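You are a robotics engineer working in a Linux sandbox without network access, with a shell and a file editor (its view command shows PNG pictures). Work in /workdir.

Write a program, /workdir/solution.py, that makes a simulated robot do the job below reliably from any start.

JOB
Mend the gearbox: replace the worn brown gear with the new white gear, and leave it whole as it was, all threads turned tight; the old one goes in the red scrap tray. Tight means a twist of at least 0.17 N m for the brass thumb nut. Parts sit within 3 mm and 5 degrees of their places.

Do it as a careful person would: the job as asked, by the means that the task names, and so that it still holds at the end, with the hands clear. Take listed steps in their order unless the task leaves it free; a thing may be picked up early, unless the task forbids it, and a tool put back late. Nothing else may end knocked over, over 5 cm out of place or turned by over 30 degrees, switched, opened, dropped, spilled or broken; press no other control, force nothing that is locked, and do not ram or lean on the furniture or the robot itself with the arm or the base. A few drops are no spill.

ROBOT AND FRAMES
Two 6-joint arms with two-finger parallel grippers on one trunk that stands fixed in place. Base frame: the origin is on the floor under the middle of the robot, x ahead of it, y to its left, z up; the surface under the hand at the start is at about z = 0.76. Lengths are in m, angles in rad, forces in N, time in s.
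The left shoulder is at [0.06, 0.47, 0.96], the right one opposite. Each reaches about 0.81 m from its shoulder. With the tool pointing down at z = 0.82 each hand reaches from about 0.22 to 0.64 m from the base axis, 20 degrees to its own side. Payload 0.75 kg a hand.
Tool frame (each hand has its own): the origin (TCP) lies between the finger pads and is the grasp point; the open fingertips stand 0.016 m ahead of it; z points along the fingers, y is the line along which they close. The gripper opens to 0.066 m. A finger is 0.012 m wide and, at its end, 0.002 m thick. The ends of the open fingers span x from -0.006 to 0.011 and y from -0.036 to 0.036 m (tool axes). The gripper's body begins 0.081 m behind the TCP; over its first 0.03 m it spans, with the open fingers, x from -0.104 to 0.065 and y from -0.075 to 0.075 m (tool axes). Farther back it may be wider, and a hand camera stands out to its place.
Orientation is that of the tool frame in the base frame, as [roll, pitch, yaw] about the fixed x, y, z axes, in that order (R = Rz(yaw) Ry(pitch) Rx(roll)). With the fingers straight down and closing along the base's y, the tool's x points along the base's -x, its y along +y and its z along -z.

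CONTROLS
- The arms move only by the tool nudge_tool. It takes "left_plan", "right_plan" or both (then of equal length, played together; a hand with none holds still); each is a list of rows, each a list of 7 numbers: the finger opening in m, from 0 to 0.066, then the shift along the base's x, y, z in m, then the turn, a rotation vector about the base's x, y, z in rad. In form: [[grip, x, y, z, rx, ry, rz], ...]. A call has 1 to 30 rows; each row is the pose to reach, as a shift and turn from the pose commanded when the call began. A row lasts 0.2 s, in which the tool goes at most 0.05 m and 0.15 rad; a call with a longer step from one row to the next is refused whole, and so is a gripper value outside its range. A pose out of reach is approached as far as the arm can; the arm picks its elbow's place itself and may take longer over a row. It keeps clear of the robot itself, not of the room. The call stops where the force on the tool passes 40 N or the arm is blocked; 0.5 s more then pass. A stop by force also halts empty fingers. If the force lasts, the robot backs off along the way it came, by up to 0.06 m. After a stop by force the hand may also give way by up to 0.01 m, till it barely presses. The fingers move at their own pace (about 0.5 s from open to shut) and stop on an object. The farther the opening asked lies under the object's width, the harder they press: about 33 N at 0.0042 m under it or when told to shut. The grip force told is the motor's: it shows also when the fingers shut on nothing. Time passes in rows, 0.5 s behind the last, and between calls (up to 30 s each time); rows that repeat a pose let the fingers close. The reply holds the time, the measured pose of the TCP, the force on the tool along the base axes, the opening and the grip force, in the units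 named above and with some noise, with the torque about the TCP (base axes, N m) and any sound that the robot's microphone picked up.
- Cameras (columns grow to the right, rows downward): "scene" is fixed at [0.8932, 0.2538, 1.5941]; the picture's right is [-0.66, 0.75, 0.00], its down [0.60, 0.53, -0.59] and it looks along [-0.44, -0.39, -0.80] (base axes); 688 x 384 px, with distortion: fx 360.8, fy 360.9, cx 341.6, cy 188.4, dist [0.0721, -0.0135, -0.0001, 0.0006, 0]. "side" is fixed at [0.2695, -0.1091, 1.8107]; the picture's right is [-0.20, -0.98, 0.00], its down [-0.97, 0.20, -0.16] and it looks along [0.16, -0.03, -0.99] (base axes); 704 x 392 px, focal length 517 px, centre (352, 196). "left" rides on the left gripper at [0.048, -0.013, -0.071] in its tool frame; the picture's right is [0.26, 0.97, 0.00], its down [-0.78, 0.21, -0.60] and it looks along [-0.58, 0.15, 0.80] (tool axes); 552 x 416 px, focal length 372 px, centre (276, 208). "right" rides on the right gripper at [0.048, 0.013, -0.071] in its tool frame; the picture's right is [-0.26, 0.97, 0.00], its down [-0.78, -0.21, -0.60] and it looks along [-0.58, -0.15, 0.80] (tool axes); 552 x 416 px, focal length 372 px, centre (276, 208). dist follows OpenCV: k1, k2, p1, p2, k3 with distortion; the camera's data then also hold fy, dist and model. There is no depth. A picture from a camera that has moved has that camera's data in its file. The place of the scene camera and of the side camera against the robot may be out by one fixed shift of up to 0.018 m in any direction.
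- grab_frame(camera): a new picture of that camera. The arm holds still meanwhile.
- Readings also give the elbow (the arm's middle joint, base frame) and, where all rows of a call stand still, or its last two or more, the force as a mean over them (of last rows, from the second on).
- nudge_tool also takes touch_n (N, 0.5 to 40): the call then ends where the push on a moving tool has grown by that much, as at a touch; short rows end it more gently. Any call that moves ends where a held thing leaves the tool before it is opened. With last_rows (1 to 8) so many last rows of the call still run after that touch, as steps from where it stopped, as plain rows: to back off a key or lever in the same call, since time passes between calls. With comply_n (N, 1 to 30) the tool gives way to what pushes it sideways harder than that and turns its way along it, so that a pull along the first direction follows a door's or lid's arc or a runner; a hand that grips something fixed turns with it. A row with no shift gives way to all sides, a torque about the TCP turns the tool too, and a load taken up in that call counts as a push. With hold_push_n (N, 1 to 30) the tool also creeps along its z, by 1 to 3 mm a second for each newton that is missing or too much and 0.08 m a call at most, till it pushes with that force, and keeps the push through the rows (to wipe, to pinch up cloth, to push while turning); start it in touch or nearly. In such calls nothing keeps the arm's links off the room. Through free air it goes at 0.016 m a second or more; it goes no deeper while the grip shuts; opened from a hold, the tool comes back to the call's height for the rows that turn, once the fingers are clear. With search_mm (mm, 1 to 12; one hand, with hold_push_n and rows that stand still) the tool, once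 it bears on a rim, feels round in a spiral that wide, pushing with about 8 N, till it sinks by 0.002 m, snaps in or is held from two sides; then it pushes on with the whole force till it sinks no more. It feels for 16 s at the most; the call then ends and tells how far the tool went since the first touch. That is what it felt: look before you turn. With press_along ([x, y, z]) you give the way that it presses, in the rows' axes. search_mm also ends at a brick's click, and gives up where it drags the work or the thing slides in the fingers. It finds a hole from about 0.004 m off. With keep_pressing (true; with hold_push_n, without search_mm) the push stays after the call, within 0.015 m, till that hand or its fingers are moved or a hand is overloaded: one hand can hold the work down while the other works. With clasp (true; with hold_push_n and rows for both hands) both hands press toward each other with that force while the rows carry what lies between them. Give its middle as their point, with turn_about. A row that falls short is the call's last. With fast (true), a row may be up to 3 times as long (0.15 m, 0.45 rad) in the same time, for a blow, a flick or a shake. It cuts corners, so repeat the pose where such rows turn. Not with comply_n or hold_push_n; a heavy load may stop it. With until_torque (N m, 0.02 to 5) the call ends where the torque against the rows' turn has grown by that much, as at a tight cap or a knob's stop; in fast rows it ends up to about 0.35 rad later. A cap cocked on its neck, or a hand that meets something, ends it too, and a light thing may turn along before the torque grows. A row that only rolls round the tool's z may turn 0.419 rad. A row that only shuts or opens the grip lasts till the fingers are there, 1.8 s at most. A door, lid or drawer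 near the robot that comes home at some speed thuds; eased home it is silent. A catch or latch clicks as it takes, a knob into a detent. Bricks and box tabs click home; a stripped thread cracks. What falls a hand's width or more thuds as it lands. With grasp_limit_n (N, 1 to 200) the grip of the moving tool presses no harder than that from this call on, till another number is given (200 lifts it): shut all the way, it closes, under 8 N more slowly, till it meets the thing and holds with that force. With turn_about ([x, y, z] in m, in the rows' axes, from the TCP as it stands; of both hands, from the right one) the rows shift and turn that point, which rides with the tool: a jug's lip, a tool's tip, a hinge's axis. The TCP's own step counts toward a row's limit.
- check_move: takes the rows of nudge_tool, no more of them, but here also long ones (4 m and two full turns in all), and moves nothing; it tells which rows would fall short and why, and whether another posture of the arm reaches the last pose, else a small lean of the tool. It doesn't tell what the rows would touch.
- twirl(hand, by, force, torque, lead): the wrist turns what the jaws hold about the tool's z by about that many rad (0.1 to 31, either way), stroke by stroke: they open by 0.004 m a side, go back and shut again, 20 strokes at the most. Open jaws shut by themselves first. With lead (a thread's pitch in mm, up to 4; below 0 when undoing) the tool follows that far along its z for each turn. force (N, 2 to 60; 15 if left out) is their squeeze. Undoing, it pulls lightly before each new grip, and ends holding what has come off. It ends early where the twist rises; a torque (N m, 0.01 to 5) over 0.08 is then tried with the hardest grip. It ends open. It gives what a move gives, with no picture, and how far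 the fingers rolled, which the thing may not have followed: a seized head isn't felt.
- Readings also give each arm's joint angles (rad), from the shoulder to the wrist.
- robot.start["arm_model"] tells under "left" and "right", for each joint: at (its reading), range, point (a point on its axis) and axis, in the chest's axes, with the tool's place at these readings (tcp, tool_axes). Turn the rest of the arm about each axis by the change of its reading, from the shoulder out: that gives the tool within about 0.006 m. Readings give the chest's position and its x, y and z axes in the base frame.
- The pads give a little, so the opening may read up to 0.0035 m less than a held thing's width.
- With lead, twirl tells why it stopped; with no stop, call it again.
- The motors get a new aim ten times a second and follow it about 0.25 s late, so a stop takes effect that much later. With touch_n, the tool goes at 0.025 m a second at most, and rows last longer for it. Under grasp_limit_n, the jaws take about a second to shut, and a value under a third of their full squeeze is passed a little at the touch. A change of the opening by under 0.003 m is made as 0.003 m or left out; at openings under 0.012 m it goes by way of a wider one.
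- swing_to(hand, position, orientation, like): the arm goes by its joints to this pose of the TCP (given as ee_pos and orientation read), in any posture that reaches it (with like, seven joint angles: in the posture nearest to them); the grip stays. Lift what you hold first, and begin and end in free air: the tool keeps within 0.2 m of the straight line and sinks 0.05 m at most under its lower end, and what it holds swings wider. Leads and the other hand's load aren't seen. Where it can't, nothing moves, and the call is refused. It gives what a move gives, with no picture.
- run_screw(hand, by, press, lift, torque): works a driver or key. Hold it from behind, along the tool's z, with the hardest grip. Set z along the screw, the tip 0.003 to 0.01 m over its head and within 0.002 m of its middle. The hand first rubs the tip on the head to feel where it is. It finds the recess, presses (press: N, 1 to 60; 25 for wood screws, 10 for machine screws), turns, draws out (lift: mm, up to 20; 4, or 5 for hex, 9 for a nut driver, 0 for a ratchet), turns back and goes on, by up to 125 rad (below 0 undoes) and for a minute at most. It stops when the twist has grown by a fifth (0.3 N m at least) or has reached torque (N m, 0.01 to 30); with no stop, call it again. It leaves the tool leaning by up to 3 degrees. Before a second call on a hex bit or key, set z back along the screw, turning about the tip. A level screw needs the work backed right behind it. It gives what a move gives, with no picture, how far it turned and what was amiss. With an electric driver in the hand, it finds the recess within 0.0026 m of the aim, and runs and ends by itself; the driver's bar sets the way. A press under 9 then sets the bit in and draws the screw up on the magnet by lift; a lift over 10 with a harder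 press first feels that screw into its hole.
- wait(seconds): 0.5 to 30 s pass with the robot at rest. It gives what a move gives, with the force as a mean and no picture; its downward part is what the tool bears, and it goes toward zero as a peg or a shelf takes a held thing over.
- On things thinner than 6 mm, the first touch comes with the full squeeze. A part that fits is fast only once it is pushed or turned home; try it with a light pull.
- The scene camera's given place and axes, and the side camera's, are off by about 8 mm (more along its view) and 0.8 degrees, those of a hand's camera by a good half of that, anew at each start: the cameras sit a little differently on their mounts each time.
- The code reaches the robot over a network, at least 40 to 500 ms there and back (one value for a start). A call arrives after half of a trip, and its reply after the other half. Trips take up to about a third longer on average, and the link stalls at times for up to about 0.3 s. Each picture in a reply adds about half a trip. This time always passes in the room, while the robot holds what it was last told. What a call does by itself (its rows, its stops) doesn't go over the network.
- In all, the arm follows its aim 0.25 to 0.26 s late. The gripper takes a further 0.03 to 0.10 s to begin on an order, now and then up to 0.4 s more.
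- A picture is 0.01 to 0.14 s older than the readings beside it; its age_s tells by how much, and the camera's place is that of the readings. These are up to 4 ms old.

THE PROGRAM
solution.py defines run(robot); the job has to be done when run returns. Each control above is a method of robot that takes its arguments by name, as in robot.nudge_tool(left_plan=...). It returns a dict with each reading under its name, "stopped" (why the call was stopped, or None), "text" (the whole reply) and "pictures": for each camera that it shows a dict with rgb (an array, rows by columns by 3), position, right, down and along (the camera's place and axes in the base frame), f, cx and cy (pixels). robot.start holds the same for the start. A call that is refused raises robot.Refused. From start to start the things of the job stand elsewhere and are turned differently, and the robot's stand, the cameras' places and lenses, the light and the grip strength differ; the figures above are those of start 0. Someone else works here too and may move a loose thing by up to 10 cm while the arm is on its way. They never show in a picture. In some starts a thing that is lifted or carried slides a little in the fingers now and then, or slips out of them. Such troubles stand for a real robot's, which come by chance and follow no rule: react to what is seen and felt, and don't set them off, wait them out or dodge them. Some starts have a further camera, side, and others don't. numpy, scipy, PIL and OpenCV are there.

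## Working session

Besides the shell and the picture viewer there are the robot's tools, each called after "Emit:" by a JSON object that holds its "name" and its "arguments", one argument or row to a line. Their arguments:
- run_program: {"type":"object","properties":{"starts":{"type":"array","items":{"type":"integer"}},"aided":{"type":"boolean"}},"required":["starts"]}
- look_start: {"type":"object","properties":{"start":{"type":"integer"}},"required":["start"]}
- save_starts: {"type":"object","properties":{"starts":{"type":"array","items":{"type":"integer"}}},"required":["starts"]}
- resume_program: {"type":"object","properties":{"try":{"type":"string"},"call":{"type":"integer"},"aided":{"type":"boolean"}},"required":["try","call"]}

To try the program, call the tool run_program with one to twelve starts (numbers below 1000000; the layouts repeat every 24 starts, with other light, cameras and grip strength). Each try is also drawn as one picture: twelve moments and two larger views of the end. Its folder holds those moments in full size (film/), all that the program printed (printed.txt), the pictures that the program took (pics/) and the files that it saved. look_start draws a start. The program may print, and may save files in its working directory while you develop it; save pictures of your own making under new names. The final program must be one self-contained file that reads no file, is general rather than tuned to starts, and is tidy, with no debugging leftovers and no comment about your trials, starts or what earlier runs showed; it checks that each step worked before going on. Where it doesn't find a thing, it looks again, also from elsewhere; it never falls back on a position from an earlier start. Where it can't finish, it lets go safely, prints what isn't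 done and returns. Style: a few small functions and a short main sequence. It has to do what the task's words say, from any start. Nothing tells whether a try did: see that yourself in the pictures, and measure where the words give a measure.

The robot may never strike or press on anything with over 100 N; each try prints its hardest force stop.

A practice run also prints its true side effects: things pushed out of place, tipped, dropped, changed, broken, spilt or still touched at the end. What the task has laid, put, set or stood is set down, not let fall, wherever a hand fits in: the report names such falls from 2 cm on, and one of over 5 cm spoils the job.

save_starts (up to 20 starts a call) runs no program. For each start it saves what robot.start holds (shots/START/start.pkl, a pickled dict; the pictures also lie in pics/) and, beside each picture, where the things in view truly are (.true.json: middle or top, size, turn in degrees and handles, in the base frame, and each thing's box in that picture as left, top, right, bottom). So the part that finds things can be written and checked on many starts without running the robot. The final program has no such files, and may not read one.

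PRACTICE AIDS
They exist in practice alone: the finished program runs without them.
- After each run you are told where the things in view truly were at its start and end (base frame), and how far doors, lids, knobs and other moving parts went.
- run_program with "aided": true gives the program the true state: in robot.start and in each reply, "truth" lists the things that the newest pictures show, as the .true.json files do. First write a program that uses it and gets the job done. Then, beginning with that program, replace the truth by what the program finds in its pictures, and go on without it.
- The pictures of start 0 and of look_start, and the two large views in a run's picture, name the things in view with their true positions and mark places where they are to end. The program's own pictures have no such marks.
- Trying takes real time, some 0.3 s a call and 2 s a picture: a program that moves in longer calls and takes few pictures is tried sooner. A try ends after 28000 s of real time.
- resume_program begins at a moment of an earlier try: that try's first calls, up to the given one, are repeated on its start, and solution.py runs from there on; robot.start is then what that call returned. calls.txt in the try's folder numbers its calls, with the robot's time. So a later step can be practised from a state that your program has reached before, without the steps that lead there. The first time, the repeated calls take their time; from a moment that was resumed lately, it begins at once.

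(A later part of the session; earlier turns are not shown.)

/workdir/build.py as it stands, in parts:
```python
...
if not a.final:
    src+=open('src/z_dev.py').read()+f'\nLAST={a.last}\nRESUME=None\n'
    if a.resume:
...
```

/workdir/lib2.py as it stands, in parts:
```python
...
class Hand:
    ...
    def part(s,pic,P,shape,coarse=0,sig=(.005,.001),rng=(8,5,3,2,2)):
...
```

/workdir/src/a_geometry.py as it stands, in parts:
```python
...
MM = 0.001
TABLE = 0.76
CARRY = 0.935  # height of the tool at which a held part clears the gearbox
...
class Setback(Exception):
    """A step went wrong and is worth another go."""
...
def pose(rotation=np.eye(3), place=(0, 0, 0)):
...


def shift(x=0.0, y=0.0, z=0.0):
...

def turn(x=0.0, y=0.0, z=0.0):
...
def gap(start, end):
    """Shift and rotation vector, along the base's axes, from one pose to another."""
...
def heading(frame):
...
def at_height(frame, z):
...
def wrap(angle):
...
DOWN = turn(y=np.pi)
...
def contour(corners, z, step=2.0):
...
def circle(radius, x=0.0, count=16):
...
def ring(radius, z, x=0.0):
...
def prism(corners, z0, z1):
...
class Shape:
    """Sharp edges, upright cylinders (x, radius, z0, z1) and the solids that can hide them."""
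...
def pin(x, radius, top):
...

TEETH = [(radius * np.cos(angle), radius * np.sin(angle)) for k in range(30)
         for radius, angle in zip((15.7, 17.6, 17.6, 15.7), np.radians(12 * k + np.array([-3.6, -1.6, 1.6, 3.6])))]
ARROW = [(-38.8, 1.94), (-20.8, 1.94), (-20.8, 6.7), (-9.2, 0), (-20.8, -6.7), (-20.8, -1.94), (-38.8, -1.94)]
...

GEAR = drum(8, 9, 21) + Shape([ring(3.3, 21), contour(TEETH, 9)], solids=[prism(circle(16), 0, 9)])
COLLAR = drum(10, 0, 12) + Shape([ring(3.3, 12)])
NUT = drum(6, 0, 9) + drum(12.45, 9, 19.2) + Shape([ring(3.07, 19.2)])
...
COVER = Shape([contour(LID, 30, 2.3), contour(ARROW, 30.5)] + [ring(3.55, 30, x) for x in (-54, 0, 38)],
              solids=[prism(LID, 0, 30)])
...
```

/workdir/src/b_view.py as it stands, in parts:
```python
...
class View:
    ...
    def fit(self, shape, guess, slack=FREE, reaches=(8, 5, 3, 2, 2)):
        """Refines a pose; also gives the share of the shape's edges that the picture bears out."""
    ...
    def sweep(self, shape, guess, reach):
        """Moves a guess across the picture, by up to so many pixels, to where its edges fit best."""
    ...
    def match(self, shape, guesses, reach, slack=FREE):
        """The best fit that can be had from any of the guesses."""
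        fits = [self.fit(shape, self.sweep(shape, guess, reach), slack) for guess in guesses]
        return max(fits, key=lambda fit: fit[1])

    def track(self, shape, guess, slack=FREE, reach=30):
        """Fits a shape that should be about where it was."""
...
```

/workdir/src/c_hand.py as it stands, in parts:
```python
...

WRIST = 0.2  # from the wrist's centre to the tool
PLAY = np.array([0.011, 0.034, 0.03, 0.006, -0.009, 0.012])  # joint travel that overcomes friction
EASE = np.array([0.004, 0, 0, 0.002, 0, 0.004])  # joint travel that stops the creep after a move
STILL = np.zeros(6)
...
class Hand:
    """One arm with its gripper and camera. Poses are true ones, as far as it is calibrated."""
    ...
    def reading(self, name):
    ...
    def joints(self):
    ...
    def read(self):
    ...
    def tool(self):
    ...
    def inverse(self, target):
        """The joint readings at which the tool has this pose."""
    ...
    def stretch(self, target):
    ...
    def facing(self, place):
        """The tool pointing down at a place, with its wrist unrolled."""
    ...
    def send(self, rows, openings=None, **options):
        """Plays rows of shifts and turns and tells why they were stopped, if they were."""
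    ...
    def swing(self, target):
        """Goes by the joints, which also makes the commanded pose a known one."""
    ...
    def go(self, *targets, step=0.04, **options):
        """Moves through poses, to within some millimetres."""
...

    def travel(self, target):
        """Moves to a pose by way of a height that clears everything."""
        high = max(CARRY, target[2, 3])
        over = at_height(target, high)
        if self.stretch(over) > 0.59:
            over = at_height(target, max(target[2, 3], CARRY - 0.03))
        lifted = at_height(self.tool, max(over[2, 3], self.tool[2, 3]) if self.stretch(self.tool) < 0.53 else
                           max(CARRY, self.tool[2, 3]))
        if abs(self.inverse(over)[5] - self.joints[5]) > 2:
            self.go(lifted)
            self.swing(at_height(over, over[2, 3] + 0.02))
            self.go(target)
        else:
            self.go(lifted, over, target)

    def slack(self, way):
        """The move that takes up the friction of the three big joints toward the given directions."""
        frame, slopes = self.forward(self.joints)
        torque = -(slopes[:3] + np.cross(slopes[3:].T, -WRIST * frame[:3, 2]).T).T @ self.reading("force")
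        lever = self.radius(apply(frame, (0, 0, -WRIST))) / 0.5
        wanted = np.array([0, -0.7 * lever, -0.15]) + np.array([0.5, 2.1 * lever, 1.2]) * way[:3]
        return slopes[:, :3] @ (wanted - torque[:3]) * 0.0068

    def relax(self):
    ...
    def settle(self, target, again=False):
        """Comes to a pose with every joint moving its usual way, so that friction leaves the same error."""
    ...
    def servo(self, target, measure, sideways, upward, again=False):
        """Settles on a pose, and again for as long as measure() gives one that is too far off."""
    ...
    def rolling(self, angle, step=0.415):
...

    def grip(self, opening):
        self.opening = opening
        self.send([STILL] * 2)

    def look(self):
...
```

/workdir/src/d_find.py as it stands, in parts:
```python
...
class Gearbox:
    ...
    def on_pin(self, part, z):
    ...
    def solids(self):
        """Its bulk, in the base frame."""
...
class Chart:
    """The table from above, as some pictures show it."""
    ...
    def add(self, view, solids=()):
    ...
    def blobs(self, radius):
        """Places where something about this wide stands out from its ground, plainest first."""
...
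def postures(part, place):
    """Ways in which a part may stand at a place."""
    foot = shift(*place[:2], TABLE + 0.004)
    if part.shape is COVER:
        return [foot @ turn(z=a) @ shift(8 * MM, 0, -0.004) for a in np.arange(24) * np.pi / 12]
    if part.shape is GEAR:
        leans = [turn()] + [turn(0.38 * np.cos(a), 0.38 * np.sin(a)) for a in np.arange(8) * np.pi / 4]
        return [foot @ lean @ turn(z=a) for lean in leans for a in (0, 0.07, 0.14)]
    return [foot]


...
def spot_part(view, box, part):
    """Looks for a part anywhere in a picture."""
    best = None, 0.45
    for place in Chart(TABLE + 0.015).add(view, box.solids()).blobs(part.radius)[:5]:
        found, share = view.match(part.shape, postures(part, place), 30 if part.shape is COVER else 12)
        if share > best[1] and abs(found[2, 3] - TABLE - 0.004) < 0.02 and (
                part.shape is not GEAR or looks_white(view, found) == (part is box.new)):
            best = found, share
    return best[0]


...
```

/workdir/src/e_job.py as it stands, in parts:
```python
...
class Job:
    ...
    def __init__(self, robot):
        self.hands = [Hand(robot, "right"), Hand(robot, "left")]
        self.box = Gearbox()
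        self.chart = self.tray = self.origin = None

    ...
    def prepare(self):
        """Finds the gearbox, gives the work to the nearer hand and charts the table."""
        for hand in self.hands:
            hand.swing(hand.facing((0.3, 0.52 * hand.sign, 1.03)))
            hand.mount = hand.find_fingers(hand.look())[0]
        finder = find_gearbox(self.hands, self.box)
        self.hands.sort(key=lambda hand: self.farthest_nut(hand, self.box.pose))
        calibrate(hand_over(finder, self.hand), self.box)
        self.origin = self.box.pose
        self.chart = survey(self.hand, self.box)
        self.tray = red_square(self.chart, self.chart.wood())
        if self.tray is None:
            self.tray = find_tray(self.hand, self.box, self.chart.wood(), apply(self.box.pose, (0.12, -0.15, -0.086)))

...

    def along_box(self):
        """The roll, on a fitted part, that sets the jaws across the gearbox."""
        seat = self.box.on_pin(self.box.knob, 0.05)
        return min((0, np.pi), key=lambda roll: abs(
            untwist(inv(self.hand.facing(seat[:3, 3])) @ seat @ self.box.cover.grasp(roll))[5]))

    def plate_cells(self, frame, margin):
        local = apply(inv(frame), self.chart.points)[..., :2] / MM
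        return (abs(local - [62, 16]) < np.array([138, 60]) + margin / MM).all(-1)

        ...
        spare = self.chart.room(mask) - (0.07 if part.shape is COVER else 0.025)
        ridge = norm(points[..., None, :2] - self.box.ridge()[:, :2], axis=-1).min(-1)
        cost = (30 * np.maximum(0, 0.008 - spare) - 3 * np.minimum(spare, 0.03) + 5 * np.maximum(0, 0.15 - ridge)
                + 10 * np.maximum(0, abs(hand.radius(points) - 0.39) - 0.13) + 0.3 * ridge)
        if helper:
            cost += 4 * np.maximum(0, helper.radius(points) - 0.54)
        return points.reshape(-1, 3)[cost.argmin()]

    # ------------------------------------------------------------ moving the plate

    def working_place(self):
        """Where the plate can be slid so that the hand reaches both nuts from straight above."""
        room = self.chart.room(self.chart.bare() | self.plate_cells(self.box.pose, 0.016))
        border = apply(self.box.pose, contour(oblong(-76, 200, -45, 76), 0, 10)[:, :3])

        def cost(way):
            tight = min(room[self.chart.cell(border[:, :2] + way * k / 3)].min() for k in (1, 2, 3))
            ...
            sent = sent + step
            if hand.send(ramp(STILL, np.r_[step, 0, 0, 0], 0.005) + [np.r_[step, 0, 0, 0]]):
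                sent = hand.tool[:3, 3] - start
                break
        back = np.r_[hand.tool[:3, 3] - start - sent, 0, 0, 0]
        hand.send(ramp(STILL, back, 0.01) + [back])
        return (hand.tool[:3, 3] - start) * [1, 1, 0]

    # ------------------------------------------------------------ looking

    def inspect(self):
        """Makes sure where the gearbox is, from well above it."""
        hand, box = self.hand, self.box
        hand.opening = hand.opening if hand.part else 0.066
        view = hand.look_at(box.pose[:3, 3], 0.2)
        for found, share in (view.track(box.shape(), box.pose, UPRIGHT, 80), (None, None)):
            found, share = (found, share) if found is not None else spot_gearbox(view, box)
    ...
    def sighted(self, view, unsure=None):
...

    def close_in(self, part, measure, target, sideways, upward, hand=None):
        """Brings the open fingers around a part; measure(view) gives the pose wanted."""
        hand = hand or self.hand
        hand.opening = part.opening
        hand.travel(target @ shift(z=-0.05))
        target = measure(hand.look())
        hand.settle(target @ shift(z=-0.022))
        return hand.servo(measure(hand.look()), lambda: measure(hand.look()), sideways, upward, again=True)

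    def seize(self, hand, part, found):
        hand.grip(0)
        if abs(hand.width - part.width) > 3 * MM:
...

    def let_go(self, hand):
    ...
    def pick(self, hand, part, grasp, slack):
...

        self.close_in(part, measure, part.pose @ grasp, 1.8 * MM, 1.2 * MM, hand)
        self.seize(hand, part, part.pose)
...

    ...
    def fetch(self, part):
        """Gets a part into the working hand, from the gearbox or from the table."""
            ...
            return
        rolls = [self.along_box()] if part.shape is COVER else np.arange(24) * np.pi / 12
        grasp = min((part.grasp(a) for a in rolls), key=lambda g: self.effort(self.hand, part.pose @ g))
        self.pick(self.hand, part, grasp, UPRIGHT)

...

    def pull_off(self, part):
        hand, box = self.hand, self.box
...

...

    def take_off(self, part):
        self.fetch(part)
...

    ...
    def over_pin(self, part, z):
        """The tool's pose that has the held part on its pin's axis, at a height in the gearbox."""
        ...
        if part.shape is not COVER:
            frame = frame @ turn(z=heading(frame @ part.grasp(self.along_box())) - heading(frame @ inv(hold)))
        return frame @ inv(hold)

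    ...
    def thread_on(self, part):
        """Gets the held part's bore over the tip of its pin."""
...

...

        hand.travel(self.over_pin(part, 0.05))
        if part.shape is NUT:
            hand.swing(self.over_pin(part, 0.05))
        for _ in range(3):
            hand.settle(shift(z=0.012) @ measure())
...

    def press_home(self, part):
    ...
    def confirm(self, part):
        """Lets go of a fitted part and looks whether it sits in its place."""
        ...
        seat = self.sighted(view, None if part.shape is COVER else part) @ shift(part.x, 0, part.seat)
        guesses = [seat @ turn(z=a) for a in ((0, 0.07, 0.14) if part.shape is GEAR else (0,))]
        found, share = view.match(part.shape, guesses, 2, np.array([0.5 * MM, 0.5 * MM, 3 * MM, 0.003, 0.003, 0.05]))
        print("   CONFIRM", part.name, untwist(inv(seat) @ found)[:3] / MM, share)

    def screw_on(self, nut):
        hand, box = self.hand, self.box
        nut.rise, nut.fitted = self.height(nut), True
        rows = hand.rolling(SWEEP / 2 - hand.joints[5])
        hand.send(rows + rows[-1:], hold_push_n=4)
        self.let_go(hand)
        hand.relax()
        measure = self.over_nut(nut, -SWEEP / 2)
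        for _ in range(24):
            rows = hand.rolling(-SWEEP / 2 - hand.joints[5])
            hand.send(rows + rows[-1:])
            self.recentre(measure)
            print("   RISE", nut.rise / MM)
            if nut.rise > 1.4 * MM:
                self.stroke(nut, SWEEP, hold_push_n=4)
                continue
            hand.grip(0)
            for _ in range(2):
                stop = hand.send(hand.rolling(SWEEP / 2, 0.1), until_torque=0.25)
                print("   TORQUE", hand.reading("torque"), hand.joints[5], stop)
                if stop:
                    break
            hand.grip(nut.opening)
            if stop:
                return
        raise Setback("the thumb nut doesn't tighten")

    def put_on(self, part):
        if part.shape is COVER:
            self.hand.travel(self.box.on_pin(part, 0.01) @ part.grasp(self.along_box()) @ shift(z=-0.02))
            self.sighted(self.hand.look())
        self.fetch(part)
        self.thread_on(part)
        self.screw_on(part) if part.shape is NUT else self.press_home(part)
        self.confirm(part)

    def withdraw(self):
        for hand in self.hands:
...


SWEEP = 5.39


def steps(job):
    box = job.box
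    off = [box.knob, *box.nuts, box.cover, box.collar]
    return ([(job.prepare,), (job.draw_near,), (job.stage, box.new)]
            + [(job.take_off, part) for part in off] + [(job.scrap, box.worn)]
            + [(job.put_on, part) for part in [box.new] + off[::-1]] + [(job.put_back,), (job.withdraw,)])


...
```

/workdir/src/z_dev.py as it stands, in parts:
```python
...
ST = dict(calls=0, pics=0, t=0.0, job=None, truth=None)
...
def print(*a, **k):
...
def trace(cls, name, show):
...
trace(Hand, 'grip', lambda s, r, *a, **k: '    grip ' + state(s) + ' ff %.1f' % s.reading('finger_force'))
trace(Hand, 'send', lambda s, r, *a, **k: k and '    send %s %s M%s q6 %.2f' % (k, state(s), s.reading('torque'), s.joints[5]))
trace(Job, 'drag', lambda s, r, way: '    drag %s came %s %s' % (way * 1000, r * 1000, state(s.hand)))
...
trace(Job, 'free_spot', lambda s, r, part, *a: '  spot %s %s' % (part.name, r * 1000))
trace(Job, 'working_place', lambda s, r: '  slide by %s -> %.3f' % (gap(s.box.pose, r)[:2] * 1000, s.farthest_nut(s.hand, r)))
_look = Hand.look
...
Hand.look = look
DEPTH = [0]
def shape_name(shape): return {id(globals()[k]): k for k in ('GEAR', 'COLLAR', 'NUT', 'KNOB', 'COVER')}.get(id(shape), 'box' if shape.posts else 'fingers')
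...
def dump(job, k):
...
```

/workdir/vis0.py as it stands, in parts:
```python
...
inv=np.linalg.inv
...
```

View /workdir/v/a.png

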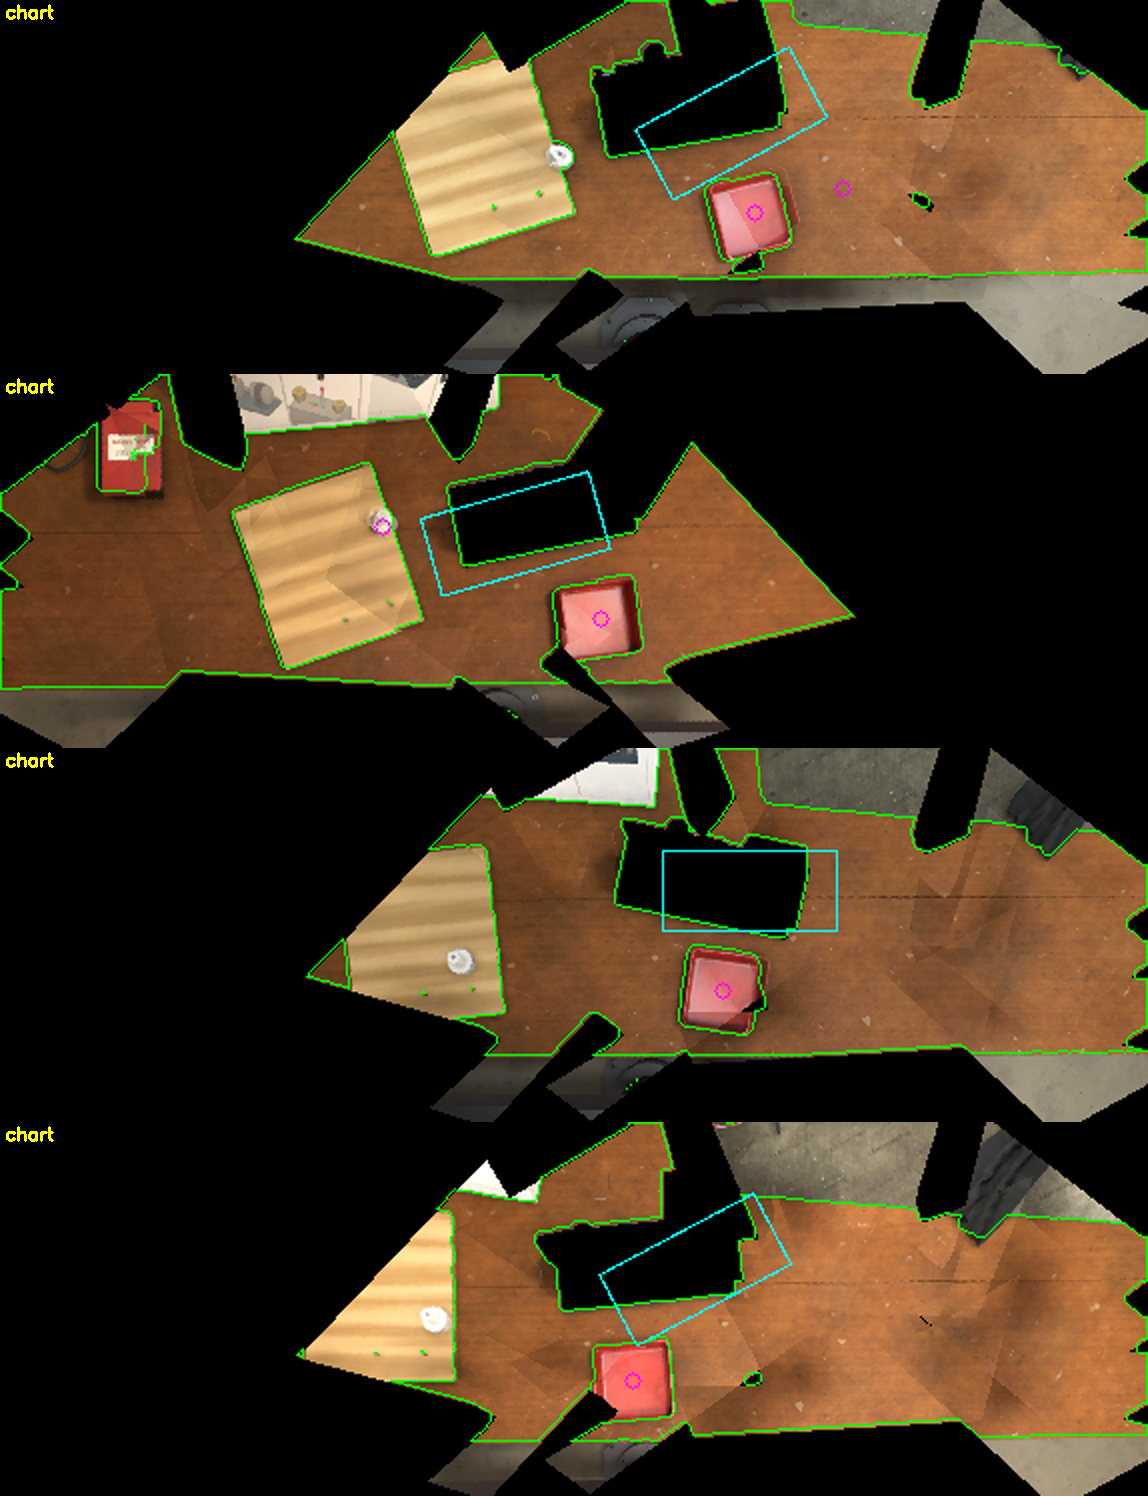

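```bash
cd /workdir && cp src/e_job.py old/e_job_slide.py && python - <<'E'
import re
def sub(f,a,b):
    s=open(f).read(); assert a in s,(f,a); open(f,'w').write(s.replace(a,b))
g='src/a_geometry.py'
sub(g,'''TEETH = [(radius * np.cos(angle), radius * np.sin(angle)) for k in range(30)
         for radius, angle in zip((15.7, 17.6, 17.6, 15.7), np.radians(12 * k + np.array([-3.6, -1.6, 1.6, 3.6])))]''',
'''TEETH = [(radius * np.cos(angle), radius * np.sin(angle)) for k in range(28)
         for radius, angle in zip((16, 17.95, 17.95, 16), (k + np.array([-0.4, -0.16, 0.16, 0.4])) * np.pi / 14)]''')
sub(g,"Shape([ring(3.3, 21), contour(TEETH, 9)], solids=[prism(circle(16), 0, 9)])","Shape([ring(3.16, 21), contour(TEETH, 9)], solids=[prism(circle(15.5), 0, 9)])")
v='src/b_view.py'
sub(v,'''        fits = [self.fit(shape, self.sweep(shape, guess, reach), slack) for guess in guesses]
        return max(fits, key=lambda fit: fit[1])''','''        fits = [self.fit(shape, self.sweep(shape, guess @ turn(z=phase), reach), slack)
                for guess in guesses for phase in ((0, 0.075, 0.15) if shape is GEAR else (0,))]
        return max(fits, key=lambda fit: fit[1])''')
h='src/c_hand.py'
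s=open(h).read()
a=s.index('    def travel(self'); b=s.index('    def slack(self')
s=s[:a]+'''    def raised(self, target):
        """A pose, lifted to a height that clears everything and drawn in to where that can be reached."""
        target = at_height(target, max(CARRY, target[2, 3]))
        inward = (self.shoulder - target[:3, 3]) * [1, 1, 0]
        return shift(*inward / norm(inward) * max(0, self.stretch(target) - 0.588)) @ target

    def travel(self, target):
        """Moves to a pose by way of a height that clears everything."""
        if abs(self.inverse(target)[5] - self.joints[5]) > 2:
            self.go(self.raised(self.tool))
            self.swing(self.raised(shift(z=0.02) @ self.raised(target)))
            self.go(target)
        else:
            self.go(self.raised(self.tool), self.raised(target), target)

'''+s[b:]
s=s.replace("WRIST = 0.2  # from the wrist's centre to the tool\n","WRIST = 0.2  # from the wrist's centre to the tool\nREACH = 0.581  # how far from the shoulder the wrist's centre is taken for fine work\n")
open(h,'w').write(s)
d='src/d_find.py'
sub(d,"        return [foot @ lean @ turn(z=a) for lean in leans for a in (0, 0.07, 0.14)]","        return [foot @ lean for lean in leans]")
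sub(d,'''    best = None, 0.45
    for place in Chart(TABLE + 0.015).add(view, box.solids()).blobs(part.radius)[:5]:
        found, share = view.match(part.shape, postures(part, place), 30 if part.shape is COVER else 12)
''','''    best = None, 0.55
    places = Chart(TABLE + 0.015).add(view, box.solids()).blobs(part.radius)
    for place in places[norm(places - view.camera[:3, 3], axis=1) < 1.7 * (view.camera[2, 3] - TABLE)][:5]:
        found, share = view.match(part.shape, postures(part, place), 30 if part.shape is COVER else 12)
''')
j='src/e_job.py'
s=open(j).read()
a=s.index('    # ------------------------------------------------------------ moving the plate'); b=s.index('    # ------------------------------------------------------------ looking')
s=s[:a]+s[b:]
s=s.replace("        self.chart = self.tray = self.origin = None","        self.chart = self.tray = None").replace("        self.origin = self.box.pose\n","")
s=s.replace("[(job.prepare,), (job.draw_near,), (job.stage, box.new)]","[(job.prepare,), (job.stage, box.new)]").replace("[(job.put_back,), (job.withdraw,)]","[(job.withdraw,)]")
a=s.index('    def along_box(self)'); b=s.index('    def plate_cells')
s=s[:a]+'''    def attitude(self, part):
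        """The roll and the least lean with which the hand can move a part all along its pin."""
        top = self.box.on_pin(part, 0.02 if part.shape is NUT else 0.038)
        roll = wrap(heading(self.hand.facing(top[:3, 3]) @ DOWN) - heading(top))
        if part.shape is not NUT:
            roll = np.pi * (abs(roll) > np.pi / 2)  # the jaws go across the gearbox
        return roll, min(np.arange(-0.5, 0.01, 0.01),
                         key=lambda lean: 100 * max(0, self.hand.stretch(top @ part.grasp(roll, lean)) - REACH) - lean)

    def tool_on(self, part, z):
        """The tool's pose that grips a part at this height on its pin."""
        return self.box.on_pin(part, z) @ part.grasp(*self.attitude(part))

'''+s[b:]
a=s.index('    def close_in(self'); b=s.index('    def seize(self')
s=s[:a]+'''    def close_in(self, hand, part, measure, target):
        """Brings the open fingers around a part; measure(view) gives the pose wanted."""
        hover = shift(z=0.022)
        hand.opening = part.opening
        hand.travel(shift(z=0.045) @ target)
        target = hand.servo(hover @ measure(hand.look()), lambda: hover @ measure(hand.look()), 1.5 * MM, 3 * MM)
        target = inv(hover) @ target
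        hand.line(target)
        if hand.tool[2, 3] > target[2, 3] + 2 * MM:
            hand.line(target)
        if norm(gap(hand.tool, target)[:3]) > 5 * MM:
            raise Setback(f"the fingers don't get around the {part.name}")

'''+s[b:]
s=s.replace("self.close_in(part, measure, part.pose @ grasp, 1.8 * MM, 1.2 * MM, hand)","self.close_in(hand, part, measure, part.pose @ grasp)")
s=s.replace('''        rolls = [self.along_box()] if part.shape is COVER else np.arange(24) * np.pi / 12
        grasp = min((part.grasp(a) for a in rolls), key''','''        roll, lean = self.attitude(part)
        rolls = [roll] if part.shape is COVER else np.arange(24) * np.pi / 12
        grasp = min((part.grasp(a, lean) for a in rolls), key''')
a=s.index('    def pull_off(self'); b=s.index('    def take_off(self')
s=s[:a]+'''    def close_in_on_pin(self, part):
        def measure(view):
            self.sighted(view)
            return self.tool_on(part, part.seat)

        self.inspect()
        self.close_in(self.hand, part, measure, self.tool_on(part, part.seat))

    def pull_off(self, part):
        hand = self.hand
        self.close_in_on_pin(part)
        self.seize(hand, part, self.box.on_pin(part, part.seat))
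        part.fitted = False
        for _ in range(3):
            hand.line(self.over_pin(part, 0.038))
            if self.height(part) > 0.033:
                return
        raise Setback(f"the {part.name} doesn't come off")

    def nut_height(self, nut, guess):
        view = self.hand.look()
        self.sighted(view, nut)
        found, share = view.track(NUT, self.box.on_pin(nut, guess), ON_PIN, 15)
        if share < 0.4:
            raise Setback("the thumb nut is not on its stud")
        return found[2, 3] - self.box.pose[2, 3]

    def centre_on(self, nut, roll, height):
        """Rolls the open fingers, brings them back to a nut's middle if they have strayed, and tells its height."""
        hand = self.hand
        hand.roll_to(roll)
        for k in range(4):
            height = self.nut_height(nut, height)
            target = self.tool_on(nut, height) @ turn(z=roll)
            miss = gap(hand.tool, target)
            print("   NUT", height / MM, miss[:3] / MM, np.degrees(miss[3:]))
            if norm(miss[:2]) < (2 + k / 2) * MM and abs(miss[2]) < 2.5 * MM:
                break
            hand.settle(target, k > 0)
            hand.relax()
        return height

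    def stroke(self, nut, angle, **options):
        """Grips lightly, turns and opens."""
        rows = self.hand.rolling(angle)
        self.hand.send([STILL] + rows + rows[-1:] * 2, [0] * (len(rows) + 2) + [nut.opening], grasp_limit_n=RUN, **options)

    def unscrew(self, nut):
        hand = self.hand
        self.close_in_on_pin(nut)
        hand.relax()
        height = self.centre_on(nut, SWEEP / 2, 0.0)
        for _ in range(16):
            self.stroke(nut, -SWEEP)
            before, height = height, self.centre_on(nut, SWEEP / 2, height)
            if height > 4 * MM and height - before < 0.45 * MM:
                if self.lift_nut(nut, self.centre_on(nut, 0, height)):
                    return
                self.centre_on(nut, SWEEP / 2, height)
        raise Setback("the thumb nut doesn't come off")

    def lift_nut(self, nut, height):
        hand = self.hand
        self.seize(hand, nut, self.box.on_pin(nut, height))
        start = hand.tool
        hand.line(shift(z=0.008) @ start)
        if hand.tool[2, 3] < start[2, 3] + 0.004:
            hand.line(start)
            self.let_go(hand)
            hand.relax()
            return False
        nut.fitted = False
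        hand.line(self.over_pin(nut, 0.024))
        return True

'''+s[b:]
s=s.replace("heading(frame @ part.grasp(self.along_box())) - heading(frame @ inv(hold))","heading(self.tool_on(part, z)) - heading(frame @ inv(hold))")
s=s.replace('''        hand.travel(self.over_pin(part, 0.05))
        if part.shape is NUT:
            hand.swing(self.over_pin(part, 0.05))
''','''        hand.travel(hand.raised(self.over_pin(part, 0.05)))
''')
s=s.replace('''        guesses = [seat @ turn(z=a) for a in ((0, 0.07, 0.14) if part.shape is GEAR else (0,))]
        found, share = view.match(part.shape, guesses, 2, np.array([0.5 * MM, 0.5 * MM, 3 * MM, 0.003, 0.003, 0.05]))''','''        found, share = view.match(part.shape, [seat], 2, ON_PIN)''')
a=s.index('    def screw_on(self'); b=s.index('    def withdraw(self')
s=s[:a]+'''    def screw_on(self, nut):
        hand = self.hand
        height, nut.fitted = self.height(nut), True
        self.let_go(hand)
        hand.relax()
        height = self.centre_on(nut, -SWEEP / 2, height)
        for _ in range(20):
            push = dict(hold_push_n=4, press_along=[0, 0, -1]) if height > 5 * MM else {}
            self.stroke(nut, SWEEP, **push)
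            before, height = height, self.centre_on(nut, -SWEEP / 2, height)
            if height < 1.2 * MM and before - height < 0.4 * MM:
                return self.tighten(nut, height)
        raise Setback("the thumb nut doesn't run down")

    def tighten(self, nut, height):
        hand = self.hand
        for force in (12, 20, 200):
            self.centre_on(nut, -0.4, height)
            hand.opening = 0
            hand.send([STILL] * 2, grasp_limit_n=force)
            for k in range(6):
                hand.send(hand.rolling(0.12, 0.06) + hand.rolling(0.12)[-1:] * 2)
                print("   TORQUE", force, k, "%.3f %.3f" % (hand.reading("torque") @ hand.axis, hand.joints[5]), hand.reading("finger_force"))
            hand.grip(nut.opening)
            hand.relax()

    def put_on(self, part):
        if part.shape is COVER:
            self.hand.travel(self.hand.raised(self.tool_on(part, 0.03)))
            self.sighted(self.hand.look())
        self.fetch(part)
        self.thread_on(part)
        self.screw_on(part) if part.shape is NUT else self.press_home(part)
        self.confirm(part)

'''+s[b:]
s=s.replace("SWEEP = 5.39\n","SWEEP = 5.39\nRUN = 15\nON_PIN = np.array([1 * MM, 1 * MM, 5 * MM, 0.003, 0.003, 0.05])\n")
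open(j,'w').write(s)
sub(h,'''    def grip(self, opening):
        self.opening = opening
        self.send([STILL] * 2)''','''    def roll_to(self, angle):
        rows = self.rolling(angle - self.joints[5] - self.offsets[5])
        self.send(rows + rows[-1:])

    def grip(self, opening):
        self.opening = opening
        self.send([STILL] * 2, grasp_limit_n=200)''')
z='src/z_dev.py'
s=open(z).read()
s='\n'.join(l for l in s.split('\n') if "'drag'" not in l and "'working_place'" not in l)
s=s.replace("trace(Hand, 'send', lambda s, r, *a, **k: k and","trace(Hand, 'send', lambda s, r, *a, **k: k and k != dict(grasp_limit_n=200) and")
s=s.replace("DEPTH = [0]","""MOVES = []
_line = Hand.line
def line(s, T, *a, **k):
    d = dict(side=s.side, q0=s.joints, f0=s.reading('force'), m0=s.reading('torque'), want=s.inverse(T), part=s.part and s.part.name, fitted=s.part and s.part.fitted, call=ST['calls'], model=s.model)
    r = _line(s, T, *a, **k); MOVES.append(dict(d, q1=s.joints, f1=s.reading('force'), m1=s.reading('torque'))); pickle.dump(MOVES, open('moves.pkl', 'wb'))
    return r
Hand.line = line
DEPTH = [0]""")
open(z,'w').write(s)
E
python build.py && python -c "import solution" && rm -f log.txt; grep -n "along_box\|rise\b" src/*.py
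```

```text
(no output)
```

Emit:
{"name": "run_program", "arguments": {
  "starts": [18,2,1],
  "aided": true
}}

```text
start 18: the program ran to its end; ended at 83 s after 55 calls; force stops 0; side effects: new gear is still touched; picture: runs/019_start18/film.png
truly, at the start (base frame, m): motor on its service plate middle [0.532, -0.154, 0.818], turned -88.0 degrees; new white gear middle [0.408, 0.127, 0.779], turned 137.0 degrees; gearbox cover middle [0.515, -0.089, 0.831], turned -88.0 degrees; brass thumb nut middle [0.513, -0.043, 0.855], turned -88.0 degrees; brass thumb nut middle [0.517, -0.135, 0.855], turned -88.0 degrees; pull knob middle [0.515, -0.097, 0.877], turned -88.0 degrees; red scrap tray top [0.371, -0.191, 0.764], turned -83.0 degrees; red scrap tray middle [0.371, -0.191, 0.774], turned -83.0 degrees; service board middle [0.473, 0.222, 0.768], turned -98.0 degrees
truly, at the end (base frame, m): motor on its service plate middle [0.532, -0.154, 0.818], turned -88.0 degrees; new white gear middle [0.377, 0.056, 0.931], turned 127.0 degrees; gearbox cover middle [0.515, -0.089, 0.831], turned -88.0 degrees; brass thumb nut middle [0.513, -0.043, 0.855], turned -88.0 degrees; brass thumb nut middle [0.517, -0.135, 0.855], turned -88.0 degrees; pull knob middle [0.515, -0.097, 0.877], turned -88.0 degrees; red scrap tray top [0.371, -0.191, 0.764], turned -83.0 degrees; service board middle [0.473, 0.222, 0.768], turned -98.0 degrees; red scrap tray middle [0.371, -0.191, 0.774], turned -83.0 degrees; leaflet middle [0.745, 0.078, 0.893], turned -85.0 degrees
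truly, parts that move: test block lid turns from 0 (shut) to 100 (open) degrees: -0 at the start, -0 to -0 on the way, -0 at the end; upper loop-side guard clip turns from 0 (shut) to 80 (open) degrees: 80 at the start, 80 to 80 on the way, 80 at the end; fan head turns from 0 (shut) to 35 (open) degrees: 0.1 at the start, 0.1 to 0.1 on the way, 0.1 at the end
FAILED in step 1 Setback("something is in the new gear's way")

start 2: the program ran to its end; ended at 575 s after 328 calls; force stops 0; side effects: none; picture: runs/019_start2/film.png
truly, at the start (base frame, m): motor on its service plate middle [0.488, -0.214, 0.818], turned -102.0 degrees; new white gear middle [0.37, 0.162, 0.779], turned 35.0 degrees; gearbox cover middle [0.487, -0.147, 0.831], turned -102.0 degrees; brass thumb nut middle [0.496, -0.102, 0.855], turned -102.0 degrees; brass thumb nut middle [0.477, -0.192, 0.855], turned -102.0 degrees; pull knob middle [0.485, -0.155, 0.877], turned -102.0 degrees; red scrap tray top [0.323, -0.223, 0.764], turned -98.0 degrees; red scrap tray middle [0.323, -0.223, 0.774], turned -98.0 degrees; service board middle [0.408, 0.227, 0.768], turned -84.0 degrees
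truly, at the end (base frame, m): motor on its service plate middle [0.488, -0.214, 0.818], turned -102.0 degrees; new white gear middle [0.337, -0.027, 0.77], turned 10.0 degrees; gearbox cover middle [0.486, -0.147, 0.831], turned -102.0 degrees; brass thumb nut middle [0.496, -0.102, 0.859], turned 176.0 degrees; brass thumb nut middle [0.497, -0.469, 0.769], turned 33.0 degrees; pull knob middle [0.346, -0.419, 0.773], turned -170.0 degrees; red scrap tray top [0.323, -0.223, 0.764], turned -98.0 degrees; red scrap tray middle [0.323, -0.223, 0.774], turned -98.0 degrees; leaflet middle [0.726, 0.076, 0.893], turned -93.0 degrees; red motor lead middle [0.755, -0.297, 0.832]; upper loop-side guard clip middle [0.783, -0.174, 1.06], turned to 80.0 degrees (shut 0.0, open 80.0); service board middle [0.408, 0.227, 0.768], turned -84.0 degrees; test block lid middle [0.573, 0.45, 0.79], turned to -0.0 degrees (shut 0.0, open 100.0); fan head middle [0.819, -0.304, 0.861], turned to 0.1 degrees (shut 0.0, open 35.0); taped splice middle [0.714, -0.407, 0.765], turned -90.0 degrees; quick-connect test block middle [0.58, 0.45, 0.781], turned -90.0 degrees
truly, parts that move: test block lid turns from 0 (shut) to 100 (open) degrees: -0 at the start, -0 to -0 on the way, -0 at the end; meter test key slides from 0 (shut) to 2 (open) mm: -0 at the start, -0 to -0 on the way, -0 at the end; upper loop-side guard clip turns from 0 (shut) to 80 (open) degrees: 80 at the start, 80 to 80 on the way, 80 at the end; fan head turns from 0 (shut) to 35 (open) degrees: 0.1 at the start, 0.1 to 0.1 on the way, 0.1 at the end; fan rotor turns from 0 (shut) to 360 (open) degrees: -0.1 at the start, -0.1 to -0.1 on the way, -0.1 at the end
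34 [-0.34  4.67  4.21] [ 0.69 -0.61  0.39]
   NUT 0.848870266361379 [-1.42 -0.74 -9.14] [-0.72  0.47  0.11]
   NUT 0.6808992915395828 [-2.18 -1.44 -8.72] [-0.44  0.84  0.11]
   NUT 1.708993060695052 [  1.22  -3.79 -12.19] [-1.17  1.33 -0.26]
   NUT 1.4511103051728647 [-0.07  0.82 -1.33] [ 0.2  -0.3   0.27]
   NUT 2.3757238640675915 [-0.63  0.17 -6.05] [-0.26  0.23 -0.18]
   NUT 2.1874124267186046 [-0.11  1.99  0.34] [ 0.42 -0.21  0.5 ]
   NUT 3.097808004881908 [-1.89  0.78 -6.21] [-0.31  0.86 -0.  ]
   NUT 3.322167041377888 [ -9.42  -0.68 -16.63] [-1.28  1.64  0.64]
   NUT 3.314637668791587 [ -0.03  -0.51 -14.3 ] [-0.85  0.9  -0.11]
   NUT 3.1143163072407942 [-2.59 -0.63 -8.69] [-0.69  0.71  0.01]
   NUT 3.141084207011424 [ -0.33  -2.84 -15.98] [-0.91  1.23 -0.57]
   NUT 2.9558464861865197 [ -7.94   0.71 -20.76] [-1.63  2.15  0.96]
   NUT 2.9197777401495095 [ -2.76  -1.44 -16.75] [-1.16  1.2   0.22]
   NUT 3.3841162732735075 [-0.16 -0.79 -7.18] [-0.52  0.64 -0.29]
   NUT 2.90382849223092 [ -1.4   -4.52 -21.43] [-1.38  1.73 -0.26]
   NUT 2.7529914260066013 [-1.93  1.05  0.47] [0.19 0.27 0.12]
   NUT 3.564128368720776 [-1.61  0.97 -7.79] [-0.21  0.64 -0.07]
   NUT 3.7854453997263615 [ -6.87   1.53 -13.87] [-0.96  1.38  0.54]
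   NUT 3.683619949615302 [ -2.24  -2.44 -18.68] [-1.02  1.39  0.22]
   NUT 3.797883102839794 [-2.42 -1.65 -7.3 ] [-1.    0.85 -0.26]
   NUT 4.216994482272973 [  6.18 -12.79 -10.14] [ 0.94  2.36 -1.87]
   NUT 3.7979159096236392 [ 0.65  2.44 -0.08] [ 0.47 -0.1   0.32]
   NUT 3.9263895203695 [-1.21 -1.73 -5.19] [-0.48  0.44 -0.3 ]
   NUT 3.714205824648875 [ -3.34  -0.36 -11.09] [-0.92  1.04  0.21]
   NUT 3.3264322779912314 [ -5.61   1.95 -16.29] [-1.18  1.6   0.42]
   NUT 3.394143720422793 [ 0.79  0.88 -0.85] [ 0.57 -0.45  0.2 ]
   NUT 4.447305711585692 [-1.27  1.59 -5.9 ] [-0.1   0.46  0.26]
   NUT 4.394876881483545 [-0.92  0.26 -3.83] [-0.   -0.07 -0.11]
   NUT 4.550765909577037 [-2.69 -0.95 -9.39] [-0.78  1.06 -0.09]
   NUT 4.507207222901322 [ -3.18  -2.09 -10.81] [-0.95  1.12  0.24]
   NUT 4.53158257594688 [ -1.34  -0.98 -16.29] [-1.01  1.27 -0.19]
   NUT 4.656274305835484 [ 0.88  0.17 -1.22] [ 0.16  0.05 -0.19]
   NUT 4.069994833986179 [ 3.72 -3.08  3.64] [-3.02 -0.99  0.21]
   NUT 4.491764798602027 [ -7.77   1.   -13.15] [-1.14  1.54 -0.09]
   NUT 4.558568952047648 [ -2.01  -1.02 -15.02] [-0.65  1.21 -0.11]
   NUT 4.331942173028902 [ -0.37  -3.69 -10.02] [-1.    0.74 -0.11]
FAILED in step 4 Setback('the fingers missed the thumb nut')

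start 1: the program ran to its end; ended at 300 s after 174 calls; force stops 0; side effects: none; picture: runs/019_start1/film.png
truly, at the start (base frame, m): motor on its service plate middle [0.493, 0.029, 0.818], turned -79.0 degrees; new white gear middle [0.473, 0.279, 0.779], turned 102.0 degrees; gearbox cover middle [0.466, 0.09, 0.831], turned -79.0 degrees; brass thumb nut middle [0.457, 0.135, 0.855], turned -79.0 degrees; brass thumb nut middle [0.475, 0.045, 0.855], turned -79.0 degrees; pull knob middle [0.467, 0.082, 0.877], turned -79.0 degrees; red scrap tray top [0.323, -0.037, 0.764], turned -82.0 degrees; red scrap tray middle [0.323, -0.037, 0.774], turned -82.0 degrees; service board middle [0.412, 0.361, 0.768], turned -71.0 degrees; leaflet middle [0.723, 0.323, 0.893], turned -85.0 degrees
truly, at the end (base frame, m): motor on its service plate middle [0.493, 0.029, 0.818], turned -79.0 degrees; new white gear middle [0.473, 0.279, 0.779], turned 102.0 degrees; gearbox cover middle [0.466, 0.09, 0.831], turned -79.0 degrees; brass thumb nut middle [0.457, 0.135, 0.855], turned -79.0 degrees; brass thumb nut middle [0.475, 0.045, 0.856], turned -94.0 degrees; pull knob middle [0.317, 0.079, 0.773], turned -60.0 degrees; red scrap tray top [0.323, -0.037, 0.764], turned -82.0 degrees; red scrap tray middle [0.323, -0.037, 0.774], turned -82.0 degrees; red motor lead middle [0.755, -0.097, 0.832]; service board middle [0.412, 0.361, 0.768], turned -71.0 degrees; upper loop-side guard clip middle [0.783, 0.027, 1.06], turned to 80.0 degrees (shut 0.0, open 80.0); taped splice middle [0.714, -0.207, 0.765], turned -90.0 degrees; leaflet middle [0.723, 0.323, 0.893], turned -85.0 degrees; fan head middle [0.82, -0.104, 0.861], turned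 to 0.1 degrees (shut 0.0, open 35.0); yellow swing lead middle [0.797, -0.227, 0.773]; fan rotor middle [0.908, -0.045, 0.925], turned to -0.1 degrees (shut 0.0, open 360.0)
truly, parts that move: test block lid turns from 0 (shut) to 100 (open) degrees: -0 at the start, -0 to -0 on the way, -0 at the end; upper loop-side guard clip turns from 0 (shut) to 80 (open) degrees: 80 at the start, 80 to 80 on the way, 80 at the end; fan head turns from 0 (shut) to 35 (open) degrees: 0.1 at the start, 0.1 to 0.1 on the way, 0.1 at the end; lower loop-side guard clip turns from 0 (shut) to 80 (open) degrees: 80 at the start, 80 to 80 on the way, 80 at the end; fan rotor turns from 0 (shut) to 360 (open) degrees: -0.1 at the start, -0.1 to -0.1 on the way, -0.1 at the end
   NUT 0.48756779077219203 [ 2.98  1.14 -6.22] [-0.92 -1.85  0.62]
   NUT 0.4145381166364981 [-1.42 -2.12 -2.25] [0.19 0.32 0.08]
   NUT 0.5953894944176197 [-2.15  2.35 -8.85] [0.5  0.65 0.17]
   NUT 0.18921698428109313 [ -1.12   1.79 -13.25] [0.76 0.7  0.06]
   NUT -0.12771726856053434 [-11.62  -4.6  -12.57] [ 0.24  2.98 20.28]
   NUT 0.3594261399585408 [0.76 0.07 2.18] [-0.65  0.29  0.54]
   NUT 1.0066161297727083 [ 0.54  0.79 -0.54] [-5.45  3.22 52.05]
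   NUT 1.1560245297668192 [ 0.78 -0.7   0.42] [-3.6   1.79 31.53]
   NUT 1.0724565713605694 [ 0.65 -0.24  1.56] [-2.8   2.01 31.34]
   NUT 1.3620284965427665 [-0.79 -1.98  1.37] [-2.54  1.42 30.65]
   NUT 1.3545332468144489 [-0.59 -1.93  0.82] [-1.75  1.51 30.62]
   NUT 1.3080655863537682 [-0.86 -1.94  0.62] [-2.09  1.25 30.62]
   NUT 1.497364201326623 [-0.13 -4.46  6.43] [-1.52  1.   30.3 ]
   NUT 1.3418162883980234 [-1.1  -3.91  7.9 ] [-1.61  0.93 30.09]
   NUT 1.426938291910429 [-2.61 -5.17  8.  ] [-1.01  1.37 29.81]
   NUT 1.2652052841596317 [-1.04 -4.3   7.38] [-0.06  0.82 29.55]
   NUT 1.4415232682922774 [-1.47 -4.28  7.5 ] [-0.53  0.59 29.42]
   NUT 1.289404589955967 [-1.63 -4.46  4.95] [-0.1   0.78 29.64]
   NUT 1.5296292106402598 [-3.96 -2.44  3.2 ] [ 0.5   1.5  29.35]
   NUT 1.471467301922269 [-4.18 -0.85  2.12] [ 0.58  1.6  29.19]
   NUT 1.4777986166849555 [-4.15 -1.25  2.22] [ 1.02  1.79 29.19]
   NUT 1.413336741384108 [-3.93 -1.44  2.27] [ 1.05  1.63 29.09]
   NUT 1.4391208484294538 [-4.1  -1.09  3.44] [ 1.32  1.74 29.09]
   NUT 1.3006083724241835 [-6.07 -2.76  4.03] [ 1.89  1.59 28.39]
   NUT 1.3944299252549586 [-5.69 -3.25  5.17] [ 1.93  1.44 28.36]
   NUT 1.43839078004393 [-5.26 -2.57  4.83] [ 2.22  1.25 28.41]
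   NUT 1.4532328753418255 [-6.51 -1.44  5.25] [ 2.46  1.86 28.3 ]
   NUT 1.2298037507902926 [-4.32 -0.68  4.51] [ 2.58  1.51 28.45]
   NUT 1.3970518923446251 [-5.09 -1.55  6.58] [ 2.85  1.63 28.14]
   NUT 1.5305354022734363 [-5.29 -1.35  6.59] [ 2.46  1.4  28.1 ]
   NUT 1.292897555960404 [-4.96 -1.09  6.55] [ 3.09  1.68 28.11]
FAILED in step 3 Refused('row 2 steps farther than a row can; nothing moved')
```

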